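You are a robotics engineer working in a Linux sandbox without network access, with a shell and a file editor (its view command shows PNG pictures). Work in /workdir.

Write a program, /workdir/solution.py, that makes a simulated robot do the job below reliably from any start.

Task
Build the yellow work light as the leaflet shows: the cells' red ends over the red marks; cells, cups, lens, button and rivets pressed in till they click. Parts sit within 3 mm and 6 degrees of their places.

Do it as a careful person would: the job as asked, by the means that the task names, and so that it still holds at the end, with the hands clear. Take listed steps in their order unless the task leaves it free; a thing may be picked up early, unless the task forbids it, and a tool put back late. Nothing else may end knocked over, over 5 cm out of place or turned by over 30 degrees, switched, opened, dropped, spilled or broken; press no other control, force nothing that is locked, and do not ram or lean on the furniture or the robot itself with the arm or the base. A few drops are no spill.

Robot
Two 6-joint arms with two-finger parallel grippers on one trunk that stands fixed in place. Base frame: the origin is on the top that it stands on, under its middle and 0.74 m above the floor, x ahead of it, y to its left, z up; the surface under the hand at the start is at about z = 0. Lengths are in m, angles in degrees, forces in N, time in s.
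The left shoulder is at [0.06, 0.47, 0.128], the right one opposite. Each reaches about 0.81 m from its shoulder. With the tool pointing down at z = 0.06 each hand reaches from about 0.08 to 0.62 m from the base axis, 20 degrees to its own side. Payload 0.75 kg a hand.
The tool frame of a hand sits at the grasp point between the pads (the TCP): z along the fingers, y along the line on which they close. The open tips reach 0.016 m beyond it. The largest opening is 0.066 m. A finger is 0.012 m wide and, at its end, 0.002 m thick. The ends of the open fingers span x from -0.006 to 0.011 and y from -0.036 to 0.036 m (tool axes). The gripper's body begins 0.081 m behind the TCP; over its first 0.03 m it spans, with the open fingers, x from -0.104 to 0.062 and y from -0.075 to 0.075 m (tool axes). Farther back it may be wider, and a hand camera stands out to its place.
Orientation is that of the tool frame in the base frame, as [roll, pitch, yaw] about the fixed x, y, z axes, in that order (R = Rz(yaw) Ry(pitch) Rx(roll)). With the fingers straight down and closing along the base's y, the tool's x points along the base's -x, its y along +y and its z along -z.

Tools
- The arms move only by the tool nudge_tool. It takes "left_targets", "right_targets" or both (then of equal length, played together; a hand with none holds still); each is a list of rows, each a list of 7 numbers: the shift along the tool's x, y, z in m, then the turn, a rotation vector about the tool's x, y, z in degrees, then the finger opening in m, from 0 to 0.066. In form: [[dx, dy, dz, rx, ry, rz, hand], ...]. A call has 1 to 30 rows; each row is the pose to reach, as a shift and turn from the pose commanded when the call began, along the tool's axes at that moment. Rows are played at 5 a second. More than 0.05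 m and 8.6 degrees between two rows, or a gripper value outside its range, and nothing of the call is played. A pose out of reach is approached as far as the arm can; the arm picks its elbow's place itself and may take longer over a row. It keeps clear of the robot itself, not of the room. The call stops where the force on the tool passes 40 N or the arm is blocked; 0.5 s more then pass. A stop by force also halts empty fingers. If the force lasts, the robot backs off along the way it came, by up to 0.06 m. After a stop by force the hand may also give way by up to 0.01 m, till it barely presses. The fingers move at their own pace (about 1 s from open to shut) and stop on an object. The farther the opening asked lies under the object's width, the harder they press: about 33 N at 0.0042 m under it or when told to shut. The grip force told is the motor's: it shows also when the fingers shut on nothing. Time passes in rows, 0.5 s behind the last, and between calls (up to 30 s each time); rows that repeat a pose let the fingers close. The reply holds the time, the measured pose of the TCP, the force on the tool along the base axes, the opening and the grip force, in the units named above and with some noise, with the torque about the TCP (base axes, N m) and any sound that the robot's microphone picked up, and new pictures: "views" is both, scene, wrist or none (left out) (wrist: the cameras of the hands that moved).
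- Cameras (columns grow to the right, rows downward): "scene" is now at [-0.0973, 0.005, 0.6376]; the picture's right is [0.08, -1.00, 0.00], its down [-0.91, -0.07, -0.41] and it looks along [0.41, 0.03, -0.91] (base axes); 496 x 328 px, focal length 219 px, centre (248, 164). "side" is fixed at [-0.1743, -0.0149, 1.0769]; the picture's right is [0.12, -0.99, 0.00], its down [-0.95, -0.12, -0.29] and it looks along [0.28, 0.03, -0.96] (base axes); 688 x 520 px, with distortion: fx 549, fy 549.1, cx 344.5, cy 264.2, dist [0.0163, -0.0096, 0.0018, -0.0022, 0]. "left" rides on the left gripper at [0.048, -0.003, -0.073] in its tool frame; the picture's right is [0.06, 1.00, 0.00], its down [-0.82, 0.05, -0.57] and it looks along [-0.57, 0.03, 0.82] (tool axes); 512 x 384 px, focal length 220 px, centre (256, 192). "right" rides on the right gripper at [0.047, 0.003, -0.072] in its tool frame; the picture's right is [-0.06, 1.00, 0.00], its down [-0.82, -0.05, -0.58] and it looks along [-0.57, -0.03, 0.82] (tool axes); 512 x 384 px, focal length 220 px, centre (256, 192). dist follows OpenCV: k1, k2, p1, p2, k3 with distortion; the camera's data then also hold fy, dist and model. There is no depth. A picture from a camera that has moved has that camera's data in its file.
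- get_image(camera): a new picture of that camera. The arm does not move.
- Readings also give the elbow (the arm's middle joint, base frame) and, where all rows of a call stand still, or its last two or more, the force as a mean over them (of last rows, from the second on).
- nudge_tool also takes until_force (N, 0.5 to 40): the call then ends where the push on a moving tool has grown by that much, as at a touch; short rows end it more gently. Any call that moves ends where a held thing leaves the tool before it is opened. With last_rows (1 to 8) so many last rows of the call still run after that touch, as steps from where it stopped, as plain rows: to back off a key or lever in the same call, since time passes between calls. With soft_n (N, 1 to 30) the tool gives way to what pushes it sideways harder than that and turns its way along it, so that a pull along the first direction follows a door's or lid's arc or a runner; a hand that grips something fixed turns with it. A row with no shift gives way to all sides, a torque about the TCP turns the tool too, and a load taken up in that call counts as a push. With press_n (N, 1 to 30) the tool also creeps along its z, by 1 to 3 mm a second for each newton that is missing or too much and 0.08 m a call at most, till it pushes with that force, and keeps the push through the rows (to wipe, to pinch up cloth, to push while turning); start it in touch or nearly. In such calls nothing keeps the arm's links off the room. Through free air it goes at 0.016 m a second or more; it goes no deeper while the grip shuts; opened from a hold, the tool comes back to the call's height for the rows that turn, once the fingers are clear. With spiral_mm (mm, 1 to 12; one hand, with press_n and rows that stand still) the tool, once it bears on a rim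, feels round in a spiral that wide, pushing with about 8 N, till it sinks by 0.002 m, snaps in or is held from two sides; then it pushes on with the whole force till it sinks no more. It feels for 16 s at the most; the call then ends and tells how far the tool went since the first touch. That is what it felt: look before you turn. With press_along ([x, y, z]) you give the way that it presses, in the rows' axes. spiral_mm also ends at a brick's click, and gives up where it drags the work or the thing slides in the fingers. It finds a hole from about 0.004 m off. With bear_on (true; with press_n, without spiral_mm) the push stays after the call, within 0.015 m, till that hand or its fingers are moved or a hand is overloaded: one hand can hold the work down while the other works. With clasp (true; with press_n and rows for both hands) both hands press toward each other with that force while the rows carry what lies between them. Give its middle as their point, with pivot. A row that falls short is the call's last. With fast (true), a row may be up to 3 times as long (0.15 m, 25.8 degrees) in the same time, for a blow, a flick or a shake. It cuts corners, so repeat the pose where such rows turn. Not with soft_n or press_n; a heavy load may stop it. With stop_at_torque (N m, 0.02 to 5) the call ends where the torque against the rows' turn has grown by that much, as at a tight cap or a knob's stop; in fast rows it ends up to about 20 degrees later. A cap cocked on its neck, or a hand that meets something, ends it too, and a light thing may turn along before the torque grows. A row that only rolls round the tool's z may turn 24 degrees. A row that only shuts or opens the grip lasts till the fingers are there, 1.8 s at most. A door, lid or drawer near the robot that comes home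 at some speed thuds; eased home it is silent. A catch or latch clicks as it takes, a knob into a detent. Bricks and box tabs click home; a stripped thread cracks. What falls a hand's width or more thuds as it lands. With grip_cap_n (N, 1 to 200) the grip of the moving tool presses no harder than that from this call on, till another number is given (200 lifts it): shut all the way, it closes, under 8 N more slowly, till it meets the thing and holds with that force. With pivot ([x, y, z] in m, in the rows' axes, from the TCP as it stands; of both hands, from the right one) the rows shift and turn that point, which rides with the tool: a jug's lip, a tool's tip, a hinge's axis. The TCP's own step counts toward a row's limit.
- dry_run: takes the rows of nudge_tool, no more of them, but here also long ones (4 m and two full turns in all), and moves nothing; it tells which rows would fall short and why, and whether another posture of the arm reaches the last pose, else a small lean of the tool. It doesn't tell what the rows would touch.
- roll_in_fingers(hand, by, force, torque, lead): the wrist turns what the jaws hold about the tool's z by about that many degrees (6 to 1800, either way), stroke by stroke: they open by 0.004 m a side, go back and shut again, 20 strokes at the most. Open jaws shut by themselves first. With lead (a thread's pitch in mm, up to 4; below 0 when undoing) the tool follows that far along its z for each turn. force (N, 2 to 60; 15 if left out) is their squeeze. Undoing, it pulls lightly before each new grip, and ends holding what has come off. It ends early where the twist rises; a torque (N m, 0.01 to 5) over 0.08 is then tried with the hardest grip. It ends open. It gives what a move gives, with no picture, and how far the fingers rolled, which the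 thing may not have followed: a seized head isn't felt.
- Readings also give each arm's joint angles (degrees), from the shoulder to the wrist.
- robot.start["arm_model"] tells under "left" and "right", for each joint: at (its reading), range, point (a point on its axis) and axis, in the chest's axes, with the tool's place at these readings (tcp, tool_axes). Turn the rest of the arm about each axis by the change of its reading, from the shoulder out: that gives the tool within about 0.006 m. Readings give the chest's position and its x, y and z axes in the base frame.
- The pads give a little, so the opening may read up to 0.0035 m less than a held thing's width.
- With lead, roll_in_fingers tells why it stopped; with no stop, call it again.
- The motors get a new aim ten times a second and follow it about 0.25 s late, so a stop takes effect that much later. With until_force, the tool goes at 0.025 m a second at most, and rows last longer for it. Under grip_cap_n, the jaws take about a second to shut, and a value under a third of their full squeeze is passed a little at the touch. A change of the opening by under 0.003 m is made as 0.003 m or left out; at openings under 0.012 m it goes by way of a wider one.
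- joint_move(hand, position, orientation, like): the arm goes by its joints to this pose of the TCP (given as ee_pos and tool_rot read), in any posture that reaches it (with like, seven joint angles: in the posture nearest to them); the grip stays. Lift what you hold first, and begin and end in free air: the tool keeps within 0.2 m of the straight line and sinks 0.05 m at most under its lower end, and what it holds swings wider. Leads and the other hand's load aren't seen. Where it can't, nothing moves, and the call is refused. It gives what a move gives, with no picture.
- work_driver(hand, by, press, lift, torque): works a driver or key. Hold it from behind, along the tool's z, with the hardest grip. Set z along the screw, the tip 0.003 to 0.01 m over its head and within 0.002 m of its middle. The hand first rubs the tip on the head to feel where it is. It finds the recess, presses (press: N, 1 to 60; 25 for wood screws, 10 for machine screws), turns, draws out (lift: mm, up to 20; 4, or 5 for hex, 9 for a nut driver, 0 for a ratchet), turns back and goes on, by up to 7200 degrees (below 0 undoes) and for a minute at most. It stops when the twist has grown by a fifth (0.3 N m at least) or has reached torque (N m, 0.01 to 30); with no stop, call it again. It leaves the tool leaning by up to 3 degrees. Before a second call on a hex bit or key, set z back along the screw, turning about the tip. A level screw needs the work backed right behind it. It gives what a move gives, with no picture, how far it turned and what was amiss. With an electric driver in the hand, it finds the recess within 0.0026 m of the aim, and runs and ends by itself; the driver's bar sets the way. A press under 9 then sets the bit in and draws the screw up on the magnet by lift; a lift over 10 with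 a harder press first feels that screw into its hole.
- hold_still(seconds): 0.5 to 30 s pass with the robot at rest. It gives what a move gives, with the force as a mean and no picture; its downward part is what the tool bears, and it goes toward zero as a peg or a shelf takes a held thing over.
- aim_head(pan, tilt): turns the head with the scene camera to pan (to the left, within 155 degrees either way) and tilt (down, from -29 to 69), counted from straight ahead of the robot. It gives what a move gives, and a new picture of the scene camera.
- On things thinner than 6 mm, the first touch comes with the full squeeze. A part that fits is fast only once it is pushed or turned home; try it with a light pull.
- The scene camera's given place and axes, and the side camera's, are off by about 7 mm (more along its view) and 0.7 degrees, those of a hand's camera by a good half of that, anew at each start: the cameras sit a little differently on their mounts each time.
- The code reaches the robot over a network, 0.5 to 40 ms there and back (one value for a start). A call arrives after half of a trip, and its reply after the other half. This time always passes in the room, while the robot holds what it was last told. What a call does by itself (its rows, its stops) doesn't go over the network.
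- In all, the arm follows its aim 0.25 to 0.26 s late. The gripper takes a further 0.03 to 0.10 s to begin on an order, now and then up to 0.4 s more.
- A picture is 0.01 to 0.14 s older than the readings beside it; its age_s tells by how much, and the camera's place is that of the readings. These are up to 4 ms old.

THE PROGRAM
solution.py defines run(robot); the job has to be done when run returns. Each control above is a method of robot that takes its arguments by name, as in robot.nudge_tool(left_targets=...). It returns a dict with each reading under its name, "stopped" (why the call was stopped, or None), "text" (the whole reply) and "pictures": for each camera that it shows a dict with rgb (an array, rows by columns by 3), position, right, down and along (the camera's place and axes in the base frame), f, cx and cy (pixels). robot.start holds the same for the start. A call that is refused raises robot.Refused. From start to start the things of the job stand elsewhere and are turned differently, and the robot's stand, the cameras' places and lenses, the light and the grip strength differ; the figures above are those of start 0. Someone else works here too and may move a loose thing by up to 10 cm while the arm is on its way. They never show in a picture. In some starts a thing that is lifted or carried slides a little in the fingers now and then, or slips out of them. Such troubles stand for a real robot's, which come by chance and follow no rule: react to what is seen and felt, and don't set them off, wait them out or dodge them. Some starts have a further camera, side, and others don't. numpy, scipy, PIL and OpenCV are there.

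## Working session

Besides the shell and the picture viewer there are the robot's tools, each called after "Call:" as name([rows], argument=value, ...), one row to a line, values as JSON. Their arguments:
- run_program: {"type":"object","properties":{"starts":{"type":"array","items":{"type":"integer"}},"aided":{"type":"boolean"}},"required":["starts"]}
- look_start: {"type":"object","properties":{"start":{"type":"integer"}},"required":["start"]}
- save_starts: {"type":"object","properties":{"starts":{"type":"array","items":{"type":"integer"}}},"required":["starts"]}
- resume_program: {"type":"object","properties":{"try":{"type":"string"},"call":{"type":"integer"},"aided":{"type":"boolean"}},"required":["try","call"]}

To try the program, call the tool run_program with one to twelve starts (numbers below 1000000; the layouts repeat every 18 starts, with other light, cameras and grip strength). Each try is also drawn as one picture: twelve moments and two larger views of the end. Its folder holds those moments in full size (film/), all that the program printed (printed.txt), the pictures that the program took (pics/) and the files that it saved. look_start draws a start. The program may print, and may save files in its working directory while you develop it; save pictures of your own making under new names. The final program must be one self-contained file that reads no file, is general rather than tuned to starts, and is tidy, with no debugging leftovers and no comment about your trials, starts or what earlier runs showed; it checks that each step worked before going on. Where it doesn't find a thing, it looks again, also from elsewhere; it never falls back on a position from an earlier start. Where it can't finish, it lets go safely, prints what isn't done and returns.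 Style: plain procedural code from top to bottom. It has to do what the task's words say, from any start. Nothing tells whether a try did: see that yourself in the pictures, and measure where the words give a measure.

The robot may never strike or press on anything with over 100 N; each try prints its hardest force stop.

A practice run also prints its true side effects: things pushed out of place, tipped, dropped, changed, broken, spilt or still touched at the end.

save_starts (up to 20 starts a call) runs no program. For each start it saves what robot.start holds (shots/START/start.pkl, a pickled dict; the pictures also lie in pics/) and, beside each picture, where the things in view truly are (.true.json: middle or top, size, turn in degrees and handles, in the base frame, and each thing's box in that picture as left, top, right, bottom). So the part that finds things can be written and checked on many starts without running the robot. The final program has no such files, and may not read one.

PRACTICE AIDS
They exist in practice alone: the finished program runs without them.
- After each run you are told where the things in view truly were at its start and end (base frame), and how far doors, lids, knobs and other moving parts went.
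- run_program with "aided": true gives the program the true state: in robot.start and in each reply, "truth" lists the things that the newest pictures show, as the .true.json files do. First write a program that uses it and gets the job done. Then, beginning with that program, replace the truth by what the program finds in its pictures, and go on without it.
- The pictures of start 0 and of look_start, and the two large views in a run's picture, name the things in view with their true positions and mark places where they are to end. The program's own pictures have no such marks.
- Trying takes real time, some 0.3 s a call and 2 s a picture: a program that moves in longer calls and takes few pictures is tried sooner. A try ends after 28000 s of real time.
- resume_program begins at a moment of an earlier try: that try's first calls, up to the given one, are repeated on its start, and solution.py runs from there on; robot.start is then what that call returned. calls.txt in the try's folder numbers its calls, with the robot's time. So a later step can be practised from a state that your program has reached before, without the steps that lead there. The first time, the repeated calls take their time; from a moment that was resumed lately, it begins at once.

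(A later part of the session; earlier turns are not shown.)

View /workdir/v/a.png

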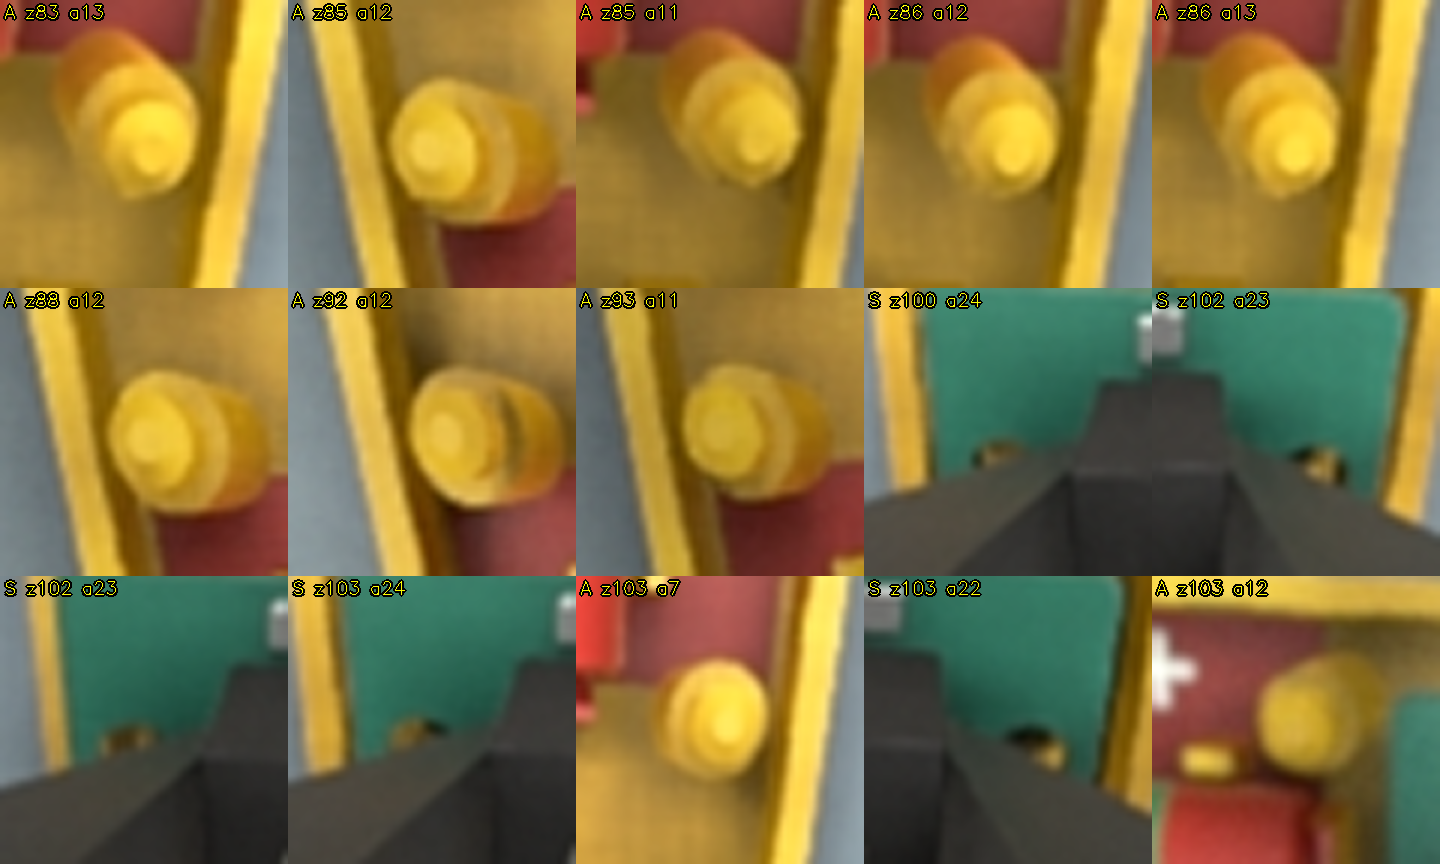

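```bash
cd /workdir && wc -l src/* tools/* && cat src/10_geom.py src/20_shapes.py src/25_parts.py src/27_job.py
```

```text
    63 src/10_geom.py
    75 src/20_shapes.py
    58 src/25_parts.py
    48 src/27_job.py
   219 src/30_vision.py
    46 src/35_fingers.py
    95 src/40_arms.py
    77 src/45_room.py
   126 src/47_moves.py
   185 src/50_survey.py
   226 src/60_look.py
   130 src/70_plan.py
   251 src/80_work.py
    13 src/90_run.py
    39 tools/ba_back.py
    36 tools/base.py
    21 tools/data.py
    34 tools/dev.py
    97 tools/hooks.py
    27 tools/kin.py
     6 tools/mk.sh
    63 tools/mock.py
    19 tools/mont.py
    84 tools/pfit.py
    31 tools/snap.py
     7 tools/truth.py
  2076 total
import cv2
import numpy as np
from scipy.optimize import least_squares
from scipy.spatial.transform import Rotation

# Lengths are in mm and angles in degrees, except where they meet the robot's own calls.
# A pose is a 4 x 4 matrix; a step is a shift and a rotation vector in a pose's own axes.

RAD = np.pi / 180


def shift(x=0.0, y=0.0, z=0.0):
    pose = np.eye(4)
    pose[:3, 3] = x, y, z
    return pose


def turn(x=0.0, y=0.0, z=0.0):
    pose = np.eye(4)
    pose[:3, :3] = cv2.Rodrigues(np.array([x, y, z], float) * RAD)[0]
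    return pose


def inv(pose):
    back = np.eye(4)
    back[:3, :3] = pose[:3, :3].T
    back[:3, 3] = -pose[:3, :3].T @ pose[:3, 3]
    return back


def apply(pose, points):
    return np.asarray(points, float) @ pose[:3, :3].T + pose[:3, 3]


def stepped(pose, step):
    return pose @ shift(*step[:3]) @ turn(*step[3:])


def step_between(a, b):
    between = inv(a) @ b
    return np.r_[between[:3, 3], Rotation.from_matrix(between[:3, :3]).as_rotvec(degrees=True)]


def flat(x, y, yaw, z=0.0):
    return shift(x, y, z) @ turn(z=yaw)


def heading(vector):
    return np.arctan2(vector[1], vector[0]) / RAD


def wrap(angle):
    return (angle + 180) % 360 - 180


def unit(vectors):
    return vectors / np.maximum(np.linalg.norm(vectors, axis=-1, keepdims=True), 1e-9)


def angle_between(a, b):
    return np.arccos(np.clip(unit(a) @ unit(b), -1, 1)) / RAD


# ---------------------------------------------------------------------------------------------
# The parts' shapes, as boxes and upright cones
# ---------------------------------------------------------------------------------------------

# Each surface's colour beside the mat's: the middle and spread of the logarithms of its
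# brightness, of red over blue, and of green over both.
COLOURS = {
    "mat": ((-0.25, 0.01, 0.0), (0.33, 0.06, 0.035)),
    "yellow": ((-0.25, 1.35, 0.38), (0.45, 0.45, 0.16)),
    "bore": ((-1.45, 2.1, 0.62), (0.4, 0.55, 0.25)),
    "red": ((-0.6, 1.1, -0.36), (0.4, 0.4, 0.15)),
    "orange": ((-0.5, 1.55, 0.0), (0.4, 0.4, 0.12)),
    "green": ((-0.45, -0.1, 0.38), (0.45, 0.2, 0.15)),
    "board": ((-0.7, -0.15, 0.3), (0.4, 0.2, 0.13)),
    "white": ((0.22, 0.22, -0.01), (0.25, 0.08, 0.04)),
    "grey": ((0.0, 0.2, 0.0), (0.25, 0.07, 0.04)),
    "black": ((-0.9, 0.18, -0.01), (0.35, 0.1, 0.05)),
    "hole": ((-1.8, 0.12, 0.0), (0.45, 0.2, 0.08)),
    "blue": ((-0.3, -0.4, -0.07), (0.3, 0.2, 0.06)),
    "lens": ((0.2, 0.12, 0.0), (0.15, 0.06, 0.04)),
    "chrome": ((0.0, 0.2, 0.0), (0.7, 0.08, 0.04)),
    "amber": ((0.08, 0.8, 0.23), (0.25, 0.3, 0.12)),
}
SURFACES = list(COLOURS)


def box(x0, x1, y0, y1, z0, z1, surface, edges=True):
    return "box", (min(x0, x1), min(y0, y1), z0, max(x0, x1), max(y0, y1), z1), surface, edges


def cone(x, y, z0, z1, r0, r1, surface, edges=True):
    return "cone", (x, y, z0, z1, r0, r1), surface, edges


def spot(x, y, z, radius, surface):
    return cone(x, y, z, z + 0.02, radius, radius, surface)


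def along_line(a, b, spacing):
    a, b = np.array(a, float), np.array(b, float)
    count = max(1, int(np.linalg.norm(b - a) / spacing))
    points = a + np.outer((np.arange(count) + 0.5) / count, b - a)
    return np.c_[points, np.tile(unit(b - a), (count, 1))]


def shape(solids, spacing):
    """Gathers solids into arrays, with points and directions along their sharp edges."""
    edges = []
    for kind, size, _, _ in (solid for solid in solids if solid[3]):
        if kind == "box":
            x0, y0, z0, x1, y1, z1 = size
            ring = [(x0, y0), (x1, y0), (x1, y1), (x0, y1)]
            for a, b in zip(ring, ring[1:] + ring[:1]):
                edges.append(along_line((*a, z1), (*b, z1), spacing))
                if z1 - z0 > 0.3:
                    edges += [along_line((*a, z0), (*b, z0), spacing), along_line((*a, z0), (*a, z1), spacing)]
        else:
            x, y, z0, z1, r0, r1 = size
            for z, r in [(z1, r1), (z0, r0)][:1 + (z1 - z0 > 0.3)]:
                a = np.linspace(0, 2 * np.pi, max(14, int(2 * np.pi * r / spacing)), endpoint=False)
                edges.append(np.c_[x + r * np.cos(a), y + r * np.sin(a), z + 0 * a, -np.sin(a), np.cos(a), 0 * a])
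    boxes, cones = ([solid for solid in solids if solid[0] == kind] for kind in ("box", "cone"))
    edges = np.vstack(edges)
    return {
        "boxes": np.array([solid[1] for solid in boxes], np.float32).reshape(-1, 6),
        "cones": np.array([solid[1] for solid in cones], float).reshape(-1, 6),
        "low": np.min([size[:3] if kind == "box" else (size[0] - max(size[4:]), size[1] - max(size[4:]), size[2])
                       for kind, size, _, _ in solids], axis=0),
        "high": np.max([size[3:] if kind == "box" else (size[0] + max(size[4:]), size[1] + max(size[4:]), size[3])
                        for kind, size, _, _ in solids], axis=0),
        "flanks": [solid[1] for solid in cones if solid[3] and solid[1][3] - solid[1][2] > 2],
        "surfaces": np.array([SURFACES.index(solid[2]) for solid in boxes + cones]),
        "edges": edges,
        "spacing": spacing,
    }


SIDES = (-1, 1)
CORNERS = [(96 * i, 19 * j) for i in SIDES for j in SIDES]
LAMPS = (-51, -17, 17, 51)


def back_solids():
    solids = [box(-105, 105, -28, 28, 0, 3.2, "yellow")]
    for side in SIDES:
        solids += [box(-105, 105, 25 * side, 28 * side, 0, 13.7, "yellow"),
                   box(102 * side, 105 * side, -28, 28, 0, 13.7, "yellow"),
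                   box(64, 84, 11.5 * side, 18.5 * side, 3, 20.5, "yellow")]
        solids += [cone(x, 17 * side, 3, 24.5, 4, 4, "yellow") for x in (-83, 49)]
        solids += [box(x - 2, x + 2, 9.3 * side, 12 * side, 3, 14, "yellow", False) for x in (-83, -35, -10, 38)]
        for x in (-41.6, 31.2):
            solids += [box(x - a, x + a, 18 * side - b, 18 * side + b, 3, 3.24, "white", False) for a, b in ((4, 1), (1, 4))]
    for x, y in CORNERS:
        solids += [cone(x, y, 3, 42.3, 5.1, 5.1, "yellow"), cone(x, y, 42.3, 44.3, 5.1, 4.4, "yellow"), spot(x, y, 44.3, 3.1, "bore")]
    solids += [cone(x, 17, 24.5, 31.4, 2.5, 2.5, "yellow") for x in (-83, 49)]
    solids += [box(x, x + 21, -24.5, 24.5, 3.2, 3.22, "red") for x in (-47, 26)]
    solids += [box(x, x + 2.2, -7, 7, 3, 18, "red", False) for x in (-26, 47)]
    solids += [box(x, x + 3, -7, 7, 3, 18, "yellow", False) for x in (-95, -22)]
    return solids


def strip_solids():
    solids = [box(-72, 72, -24, 24, 8, 8.8, "white"), box(-56, 56, 19, 23, 8.8, 8.82, "blue")]
    solids += [spot(66 * side, 17, 8.8, 2.9, "black") for side in SIDES]
    for x in LAMPS:
        solids += [cone(x, 0, 8.8, 12.3, 5, 4, "white", False), spot(x, 0, 12.35, 2.5, "amber")]
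    return solids


def stand_solids():
    solids = [box(-90, 90, -40, 40, 0, 6, "grey")]
    for side in SIDES:
        for x in (30, 70):
            solids += [cone(x, 21.3 * side, 6, 21, 7.3, 7.3, "grey"), spot(x, 21.3 * side, 21, 2.8, "hole")]
        solids += [box(x - 1.5, x + 1.5, 22.5 * side, 25.5 * side, 6, 11, "grey", False) for x in (-80.5, -58, -30.5, -8)]
    return solids


SOLIDS = {
    "stand": stand_solids(),
    "back": back_solids(),
    "cell": [cone(0, 0, -32.5, 21.3, 9, 9, "green"), cone(0, 0, 21.3, 32.5, 9, 9, "red")],
    "switch": [box(-14, 14, -20, 20, 0, 2, "board"), box(-8, 8, -8, 8, 2, 18, "black"), cone(0, 0, 18, 23.2, 3, 3, "white")]
    + [box(8 * side, 12.4 * side, -5, 5, 2, 4, "chrome", False) for side in SIDES],
    "strip": strip_solids(),
    "cup": [cone(0, 0, 0, 7, 7, 15, "mat", False), cone(0, 0, 7, 15.9, 15, 15, "mat", False), spot(0, 0, 16, 15, "chrome")],
    "front": [box(-105, 105, -28, 28, 0, 34, "black"), box(-86, 52, -16, 16, 34, 34.02, "hole"), spot(74, 0, 34, 8.5, "hole")]
    + [spot(x, y, 34, 2.8, "hole") for x, y in CORNERS],
    "lens": [box(-71, 71, -17.9, 17.9, 3, 11, "lens")],
    "button": [cone(0, 0, 0, 17, 8, 8, "orange")],
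    "rivet": [cone(0, 0, 0, 1.5, 0.8, 2.5, "white"), cone(0, 0, 1.5, 14, 2.5, 2.5, "white"), cone(0, 0, 14, 23, 6.1, 6.1, "white")],
}
SHAPES = {kind: shape(solids, 1.2 if kind in ("switch", "cup", "button", "rivet") else 2.5) for kind, solids in SOLIDS.items()}


# How each part is gripped as it lies: its width, the height at which the pads bear, the height of
# the fingertips, the places along it, and the step between the ways round.
GRIPS = {kind: dict(zip(("width", "contact", "low", "alongs", "spin"), grip)) for kind, grip in {
    "back": (56, 10, 4, (0, -20, 20, -40, 40), 180),
    "cell": (18, 9, 4, (0, -6, 6, -12, 12), 180),
    "switch": (16, 13, 7, (0,), 90),
    "strip": (48, 8, 3, (0, -18, 18, -36, 36), 180),
    "cup": (30, 13, 7.5, (0,), 15),
    "front": (56, 27, 19, (0, -20, 20, -40, 40), 180),
    "lens": (36, 8, 4.5, (0, -18, 18, -36, 36), 180),
    "button": (16, 14, 10.5, (0,), 15),
    "rivet": (12.2, 6.1, 1.8, (0,), 180),
}.items()}

# How each part goes in: its height over the seat where it first meets its guides, the height over
# the seat down to which the fingers take it, the step between equal ways round, and whether it clicks.
FITS = {kind: dict(zip(("entry", "release", "spin", "clicks"), fit)) for kind, fit in {
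    "cell": (14.7, 0, 360, True),
    "switch": (3.7, 0, 180, False),
    "strip": (7, 0, 360, False),
    "cup": (3.5, 0, 15, True),
    "front": (30.6, 0, 360, False),
    "lens": (3, 0, 180, True),
    "button": (8, 0, 15, True),
    "rivet": (14, 4, 15, True),
}.items()}

# The leaflet's steps, with each part's seat in the axes of the light's back.
STEPS = ([("cell", shift(x, 0, 12.6) @ turn(y=90)) for x in (-58.6, 14.2)]
         + [("switch", shift(74, 0, 21.7)), ("strip", shift(-17, 0, 17.3))]
         + [("cup", shift(x - 17, 0, 26.1)) for x in LAMPS]
         + [("front", shift(0, 0, 13.7)), ("lens", shift(-17, 0, 44.7)), ("button", shift(74, 0, 40))]
         + [("rivet", shift(x, y, 33.7)) for x, y in CORNERS])


class Trouble(Exception):
    """A step did not go as it should."""


def lying(kind):
    """A part's pose as it lies on the table, from level axes under the place where it is gripped."""
    return {"cell": shift(z=9) @ turn(y=90), "rivet": shift(18.5, 0, 6.1) @ turn(y=-90)}.get(kind, np.eye(4))


def footing(thing):
    return thing["pose"] @ inv(lying(thing["kind"]))
```

```bash
cd /workdir && cat src/30_vision.py src/35_fingers.py src/40_arms.py
```

```text
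# ---------------------------------------------------------------------------------------------
# Fitting shapes to pictures
# ---------------------------------------------------------------------------------------------

def colour_features(rgb):
    """Brightness and two colour ratios of every pixel, counted from the blue mat's."""
    r, g, b = np.log(rgb + 8).transpose(2, 0, 1)
    features = np.dstack([(r + g + b) / 3, r - b, g - (r + b) / 2])
    some = features[::4, ::4].reshape(-1, 3)
    light = some[(some[:, 0] > np.percentile(some[:, 0], 90) - 0.9) & (abs(some[:, 2]) < 0.15)]
    some = light if len(light) > 50 else some
    mat = np.percentile(some, 8, axis=0)
    for _ in range(3):
        mat = np.median(some[np.argsort(abs(some[:, 1] - mat[1]))[:max(20, (abs(some[:, 1] - mat[1]) < 0.07).sum())]], axis=0)
    return features - mat


def make_view(picture, pose):
    rgb = cv2.GaussianBlur(np.asarray(picture["rgb"], np.float32), (0, 0), 0.7)
    return {
        "rgb": rgb,
        "features": colour_features(rgb),
        "pose": pose,
        "f": picture["f"],
        "centre": np.array([picture["cx"], picture["cy"]]) - 0.5,
        "open": np.ones(rgb.shape[:2], np.float32),
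        "maps": {},
    }


def project(view, points):
    """Pixels of points given in the camera's axes."""
    return view["centre"] + view["f"] * points[..., :2] / np.maximum(points[..., 2:], 1.0)


def rays(view, pixels):
    pixels = np.asarray(pixels, float)
    return np.concatenate([(pixels - view["centre"]) / view["f"], np.ones(pixels.shape[:-1] + (1,))], axis=-1)


def sample(image, pixels):
    spots = np.ascontiguousarray(pixels, np.float32).reshape(len(pixels), -1, 2)
    return cv2.remap(image, spots, None, cv2.INTER_LINEAR).reshape(pixels.shape[:-1] + image.shape[2:])


def likeness(view, surface):
    if surface not in view["maps"]:
        middle, spread = np.float32(COLOURS[SURFACES[surface]])
        off = (view["features"] - middle) / spread
        view["maps"][surface] = (1 + np.einsum("ijk,ijk->ij", off, off) / 6) ** -4.5
    return view["maps"][surface]


def share(view, inner, outer):
    """For each pixel, how surely it shows the surface `inner` rather than `outer` or a stranger."""
    if (inner, outer) not in view["maps"]:
        own = likeness(view, inner)
        view["maps"][inner, outer] = own / (own + likeness(view, outer) + 0.004)
    return view["maps"][inner, outer]


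def cast(solid, origin, directions):
    """Where rays first meet a shape: their lengths and the surfaces that they meet."""
    d = np.where(abs(directions) < 1e-9, 1e-9, directions)
    boxes, slow = solid["boxes"], np.float32(1 / d)
    enter, leave = np.float32(0), np.float32(np.inf)
    for axis in range(3):
        a = np.float32(boxes[:, axis] - origin[axis]) * slow[:, axis, None]
        b = np.float32(boxes[:, axis + 3] - origin[axis]) * slow[:, axis, None]
        enter, leave = np.maximum(enter, np.minimum(a, b)), np.minimum(leave, np.maximum(a, b))
    x, y, z0, z1, r0, r1 = solid["cones"].T
    dx, dy, dz = d[:, :1], d[:, 1:2], d[:, 2:]
    x, y, slope = origin[0] - x, origin[1] - y, (r1 - r0) / (z1 - z0)
    r = r0 + slope * (origin[2] - z0)
    a, b, c = dx * dx + dy * dy - (slope * dz) ** 2, x * dx + y * dy - r * slope * dz, x * x + y * y - r * r
    low, high = (z0 - origin[2]) / dz, (z1 - origin[2]) / dz
    first, last = np.minimum(low, high), np.maximum(low, high)
    with np.errstate(invalid="ignore", divide="ignore"):
        flank = (-b - np.sqrt(b * b - a * c)) / a
        flank = np.where((flank >= first) & (flank <= last), flank, np.inf)
    cones = np.where((a * first + 2 * b) * first + c <= 0, first, flank)
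    lengths = np.c_[np.where(enter <= leave, enter, np.inf), np.where(cones > 0, cones, np.inf)]
    nearest = lengths.argmin(axis=1)
    return lengths[np.arange(len(d)), nearest], solid["surfaces"][nearest]


def render(view, bodies, pixels):
    """The depth, the surface and the body's number that the camera would see at these pixels."""
    directions = rays(view, pixels)
    depth, surface, owner = np.full(len(pixels), np.inf), np.zeros(len(pixels), int), np.full(len(pixels), -1)
    for number, (solid, pose) in enumerate(bodies):
        eye = inv(pose) @ view["pose"]
        lengths, surfaces = cast(solid, eye[:3, 3], directions @ eye[:3, :3].T)
        nearer = lengths < depth
        depth[nearer], surface[nearer], owner[nearer] = lengths[nearer], surfaces[nearer], number
    return depth, surface, owner


def image_normals(view, seen, edges):
    pixels = project(view, apply(seen, edges[:, :3]))
    ahead = project(view, apply(seen, edges[:, :3] + 0.1 * edges[:, 3:])) - pixels
    return pixels, unit(ahead)[:, ::-1] * (1, -1), np.linalg.norm(ahead, axis=1) * 10


def outline(view, solid, pose, others=()):
    """The shape's visible edges between two surfaces; each one's normal leads from `inner` to `outer`."""
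    if "inner" in solid:
        return solid
    seen = inv(view["pose"]) @ pose
    eye = inv(seen)[:3, 3]
    edges = [solid["edges"]]
    for x, y, z0, z1, r0, r1 in solid["flanks"]:
        radius, distance = r0 + (r1 - r0) * (eye[2] - z0) / (z1 - z0), np.hypot(eye[0] - x, eye[1] - y)
        for side in (-1, 1) if distance > abs(radius) + 0.5 else ():
            a = np.arctan2(eye[1] - y, eye[0] - x) + side * np.arccos(radius / distance)
            ends = [(x + r * np.cos(a), y + r * np.sin(a), z) for r, z in ((r0, z0), (r1, z1))]
            edges.append(along_line(*ends, solid["spacing"]))
    edges = np.vstack(edges)
    pixels, normals, stretch = image_normals(view, seen, edges)
    depth = apply(seen, edges[:, :3])[:, 2]
    keep = (depth > 20) & (sample(view["open"], pixels) > 0.99)
    edges, pixels, normals, stretch, depth = (a[keep] for a in (edges, pixels, normals, stretch, depth)) if keep.any() else (
        a[:1] for a in (edges, pixels, normals, stretch, depth))
    bodies = [(solid, pose), *others]
    (near_a, face_a, own_a), (near_b, face_b, own_b) = (render(view, bodies, pixels + s * normals) for s in (-0.25, 0.25))
    flip = (own_a != 0) | ((own_b == 0) & (face_a == 0))
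    edges[flip, 3:] *= -1
    normals[flip] *= -1
    inner, outer = np.where(flip, face_b, face_a), np.where(flip, face_a, face_b)
    keep = keep.any() & (inner != outer) & (np.maximum(near_a, near_b) > depth - 1.5) & ((own_a == 0) | (own_b == 0))
    edges, pixels, normals, stretch, inner, outer = (a[keep] for a in (edges, pixels, normals, stretch, inner, outer))
    wide = (render(view, bodies, pixels - 2 * normals)[1] == inner) & (render(view, bodies, pixels + 2 * normals)[1] == outer)
    weight = np.minimum(stretch * solid["spacing"] / 3, 1)
    return {"edges": edges[wide], "inner": inner[wide], "outer": outer[wide], "weight": weight[wide]}


def shares(view, lines, pixels):
    values = np.zeros(pixels.shape[:-1], np.float32)
    for inner, outer in set(zip(lines["inner"], lines["outer"])):
        chosen = (lines["inner"] == inner) & (lines["outer"] == outer)
        values[chosen] = sample(share(view, inner, outer), pixels[chosen])
    return values


def find_edges(view, lines, pixels, normals, reach):
    """Looks along each normal for an edge of the right colours: its offset and how sure it is."""
    offsets = np.arange(-2 * round(reach) - 5, 2 * round(reach) + 6) / 2
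    spots = pixels[:, None] + offsets[None, :, None] * normals[:, None]
    sideways = normals[:, None, ::-1] * (1, -1)
    profile = sum(sample(view["rgb"], spots + s * sideways) for s in (-1, 0, 1)) / 3
    slope = np.linalg.norm(profile[:, 2:] - profile[:, :-2], axis=2)[:, 3:-3]
    inside, clear = shares(view, lines, spots), sample(view["open"], spots)
    contrast = np.maximum(inside[:, :-10] - inside[:, 10:], 0) * clear[:, :-10] * clear[:, 10:]
    before, here, after = slope[:, :-2], slope[:, 1:-1], slope[:, 2:]
    sure = np.sqrt(contrast) * (here >= before) * (here > after) * here / (here + 6)
    best = (sure * (0.2 + here / (here.max(axis=1, keepdims=True) + 1e-6)) * np.exp(-(offsets[5:-5] / reach) ** 2)).argmax(axis=1)
    before, here, after, sure = (a[np.arange(len(best)), best] for a in (before, here, after, sure))
    fraction = np.clip((after - before) / (2 * (2 * here - before - after) + 1e-6), -0.5, 0.5)
    return offsets[5:-5][best] + fraction / 2, sure


def edge_slopes(view, seen, points, normals):
    """How far each edge moves along its normal for a small step of the body."""
    at = apply(seen, points)
    pull = np.c_[normals, -(normals * at[:, :2]).sum(axis=1) / at[:, 2]] * view["f"] / at[:, 2:] @ seen[:3, :3]
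    return np.c_[pull, np.cross(points, pull) * RAD]


def belief(pose, spread, axes=None):
    """A pose with its certainty, from the spreads of its six freedoms along `axes` (the base's if none)."""
    into = np.kron(np.eye(2), (pose if axes is None else inv(axes) @ pose)[:3, :3]) / np.array(spread, float)[:, None]
    return pose, into.T @ into


def refine(view, solid, pose, prior, others=(), reaches=(6, 4, 2.5, 2)):
    """Draws a shape's edges onto the picture's, held by a prior belief."""
    result = {"pose": pose, "score": 0.0, "count": 0.0, "certainty": np.zeros((6, 6))}
    for number, reach in enumerate(reaches):
        if number in (0, len(reaches) // 2):
            lines = outline(view, solid, pose, others)
        if len(lines["edges"]) < 6:
            return dict(result, score=0.0)
        points, seen = lines["edges"][:, :3], inv(view["pose"]) @ pose
        pixels, normals, _ = image_normals(view, seen, lines["edges"])
        offsets, sure = find_edges(view, lines, pixels, normals, reach)
        found = pixels + offsets[:, None] * normals
        for scale in (reach / 2, reach / 3, reach / 4):
            seen = inv(view["pose"]) @ pose
            miss = ((found - project(view, apply(seen, points))) * normals).sum(axis=1)
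            weight = lines["weight"] * sure / (1 + (miss / scale) ** 2) ** 2
            slopes = edge_slopes(view, seen, points, normals)
            certainty = slopes.T @ (slopes * weight[:, None])
            pose = stepped(pose, np.linalg.solve(certainty + prior[1], slopes.T @ (weight * miss)
                                                 + prior[1] @ step_between(pose, prior[0])))
        count = (lines["weight"] * np.minimum(2 * sure, 1) * np.exp(-(miss / 1.2) ** 2)).sum()
        result = {"pose": pose, "score": count / lines["weight"].sum(), "count": count, "certainty": certainty,
                  "lines": lines, "found": found, "normals": normals, "miss": miss, "weight": weight}
    return result


def slide(view, solid, pose, radius, others=()):
    """Slides a shape's outline over the picture by up to `radius` pixels: the best match and its pose."""
    lines = outline(view, solid, pose, others)
    if len(lines["edges"]) < 6:
        return 0.0, pose
    lines = {key: value[::len(value) // 200 + 1] for key, value in lines.items()}
    pixels, normals, _ = image_normals(view, inv(view["pose"]) @ pose, lines["edges"])
    steps = np.arange(-(radius // 2), radius // 2 + 1) * 2.0
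    grid = np.stack(np.meshgrid(steps, steps), axis=-1).reshape(-1, 2)
    spots = [np.float32(pixels + s * normals)[:, None] + np.float32(grid) for s in (-2, 2)]
    match = (shares(view, lines, spots[0]) - shares(view, lines, spots[1])) * sample(view["open"], spots[1])
    score = lines["weight"] @ match / (lines["weight"].sum() + 5) * (1 - 0.1 * (grid ** 2).sum(axis=1) / (radius + 1) ** 2)
    middle = pixels.mean(axis=0)
    old, new = (view["pose"][:3, :3] @ rays(view, p) for p in (middle, middle + grid[score.argmax()]))
    depth = apply(inv(view["pose"]) @ pose, lines["edges"][:, :3])[:, 2].mean()
    level = old[2] / new[2] if max(old[2], new[2]) < -0.4 else 1.0
    return score.max(), shift(*((new * level - old) * depth)) @ pose




# ---------------------------------------------------------------------------------------------
# The fingers as a hand's camera sees them
# ---------------------------------------------------------------------------------------------

# Points of a finger in the tool's axes, with y counted outward from the finger's gripping face.
FINGER_EDGES = np.array([[(14.4, 13.7, -12.6), (8.8, 2.3, 14.5)], [(7.0, 0.0, 16.35), (0.0, 0.0, 16.2)],
                         [(-2.3, 0.2, 13.8), (-23.6, 6.1, -45.2)]])
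FINGER_HULLS = (
    [(8.5, 0, 16.3), (8.5, 1.6, 16.1), (-1.5, 0, 16.1), (20, 25, -40), (20, 5, -40), (-28, 7, -57), (-28, 40, -57)],
    [(x, y, z) for x, z in ((20, -38), (24, -42), (25.5, -47), (25, -54), (17, -60)) for y in (7, 34)],
    [(x, y, z) for x, z in ((17, -60), (-28, -57), (-45, -75), (0, -70)) for y in (8, 60)],
)
TIP = shift(3.5, 0, 16)


def finger_points(points, side, opening):
    return np.asarray(points, float) * (1, side, 1) + (0, side * opening / 2, 0)


def finger_lines(opening):
    edges = np.vstack([along_line(*finger_points(ends, side, opening)[::-side], 1.5)
                       for side in (-1, 1) for ends in FINGER_EDGES])
    count = len(edges)
    return {"edges": edges, "inner": np.full(count, SURFACES.index("black")), "outer": np.zeros(count, int),
            "weight": np.ones(count)}


def fit_mount(picture, nominal, opening):
    """Finds from the fingers' outline where the camera truly sits on its hand."""
    view, lines = make_view(picture, nominal), finger_lines(opening)
    prior = belief(np.eye(4), (6, 6, 6, 0.3, 0.3, 0.3))
    fits = [refine(view, lines, shift(x, y, z), prior, reaches=(14, 8, 5, 3, 2, 2))
            for x in (-7, 0, 7) for y in (-7, 0, 7) for z in (-7, 0, 7)]
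    best = max(fits, key=lambda fit: fit["score"])
    return best["score"], inv(best["pose"]) @ nominal


def hide_fingers(view, mount, opening):
    hidden = np.zeros(view["open"].shape, np.uint8)
    for side in (-1, 1):
        for hull in FINGER_HULLS:
            pixels = project(view, apply(inv(mount), finger_points(hull, side, opening)))
            cv2.fillConvexPoly(hidden, cv2.convexHull(np.round(np.clip(pixels, -5000, 5000)).astype(np.int32)), 1)
    view["open"] = np.float32(1 - cv2.dilate(hidden, np.ones((5, 5), np.uint8)))


# ---------------------------------------------------------------------------------------------
# The arms
# ---------------------------------------------------------------------------------------------

SHOULDERS = {"left": np.array([60, 470, 128.1]), "right": np.array([60, -470, 128.1])}
UPPER_ARM, ELBOW_OFFSET, FOREARM, WRIST_TO_TCP = 300.0, 59.55, 300.0, 199.8
LOWEST = np.array([-170, -98, 30, -170, 12, -172])
HIGHEST = np.array([170, 67, 174, 170, 123, 172])

# A joint comes to rest short of its aim: by LAG after a move down, and within SLACK of that after
# any other. Under load it yields by GIVE degrees for each N m.
LAG = np.array([0.0, 0.45, 0.35, 0.1, -0.2, 0.0])
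SLACK = np.array([0.45, 1.6, 0.9, 0.5, 0.6, 0.5])
GIVE = 1 / np.array([3.0, 5.8, 6.0, 1.4, 1.4, 0.7])


def forward(hand, q):
    """The tool's pose for the angles of waist, shoulder, elbow, forearm, wrist and hand."""
    return (shift(*SHOULDERS[hand]) @ turn(z=q[0]) @ turn(y=q[1]) @ shift(ELBOW_OFFSET, 0, UPPER_ARM) @ turn(y=q[2])
            @ shift(z=FOREARM) @ turn(z=q[3]) @ turn(y=q[4]) @ turn(z=q[5]) @ shift(z=WRIST_TO_TCP))


def inverse(hand, pose):
    wrist = pose[:3, 3] - WRIST_TO_TCP * pose[:3, 2] - SHOULDERS[hand]
    upper, bend = np.hypot(UPPER_ARM, ELBOW_OFFSET), np.arctan2(ELBOW_OFFSET, UPPER_ARM)
    knee = np.arccos(np.clip((wrist @ wrist - upper ** 2 - FOREARM ** 2) / (2 * upper * FOREARM), -1, 1))
    shoulder = (np.arctan2(np.hypot(*wrist[:2]), wrist[2]) - bend
                - np.arctan2(FOREARM * np.sin(knee), upper + FOREARM * np.cos(knee)))
    arm = np.array([heading(wrist), shoulder / RAD, (knee + bend) / RAD])
    rest = (turn(z=arm[0]) @ turn(y=arm[1] + arm[2])).T @ pose
    return np.r_[arm, heading(rest[:2, 2]), np.arccos(np.clip(rest[2, 2], -1, 1)) / RAD, heading(rest[2, :2] * (-1, 1))]


def joints_for(arm, pose):
    """The motors' angles that truly bring the tool to a pose."""
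    return inverse(arm["hand"], pose) - arm["offsets"]


def in_range(q, margin=0.0):
    return bool(np.all(q > LOWEST + margin) and np.all(q < HIGHEST - margin))


def tool(arm):
    return forward(arm["hand"], arm["joints"] + arm["offsets"])


def read_pose(reply, hand):
    pose = shift(*np.array(reply[hand + "_ee_pos"]) * 1000)
    pose[:3, :3] = Rotation.from_euler("xyz", reply[hand + "_tool_rot"], degrees=True).as_matrix()
    return pose


def given_pose(picture):
    pose = shift(*np.array(picture["position"]) * 1000)
    pose[:3, :3] = Rotation.from_matrix(np.array([picture["right"], picture["down"], picture["along"]]).T).as_matrix()
    return pose


def take_readings(job, reply):
    for hand, arm in job["arms"].items():
        arm["joints"] = inverse(hand, read_pose(reply, hand))
        arm["elbow"] = np.array(reply[hand + "_elbow"]) * 1000
        arm["opening"] = reply[hand + "_opening"] * 1000
        arm["force"] = np.array(reply.get(hand + "_mean force", reply[hand + "_force"]))
    return reply


def rows_for(arm, aims):
    start = forward(arm["hand"], arm["aim"])
    steps = [step_between(start, forward(arm["hand"], aim)) for aim in aims]
    return {arm["hand"] + "_targets": [[*(step[:3] / 1000).tolist(), *step[3:].tolist(), arm["grip"] / 1000] for step in steps]}


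def play(job, arm, aims, **options):
    """Sends the arm through aims for its joints, one to a row, till the last or till it is stopped."""
    for part in np.array_split(np.array(aims), -(-len(aims) // 22)):
        reply = take_readings(job, job["robot"].nudge_tool(**rows_for(arm, part), **options))
        arm["aim"] = arm["joints"] if reply["stopped"] else part[-1]
        if reply["stopped"]:
            break
    return reply


def glide(hand, way, easing=0.4, pace=1.0):
    """Spaces rows along a way of joint angles, so that the arm starts and ends gently."""
    way = np.vstack([np.linspace(a, b, int(abs(b - a).max() / 4) + 2)[:-1] for a, b in zip(way, way[1:])] + [way[-1]])
    poses = [forward(hand, q) for q in way]
    steps = np.array([step_between(a, b) for a, b in zip(poses, poses[1:])])
    lengths = np.r_[0, np.cumsum(np.maximum(np.linalg.norm(steps[:, :3], axis=1) / 44, np.linalg.norm(steps[:, 3:], axis=1) / 7.6))]
    marks = [0.0]
    while len(marks) == 1 or marks[-1] < lengths[-1]:
        marks.append(marks[-1] + min(pace, 0.4 + marks[-1], easing * (lengths[-1] - marks[-1] + easing / 8)))
    return list(np.array([np.interp(marks[1:], lengths, joint) for joint in way.T]).T)
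```

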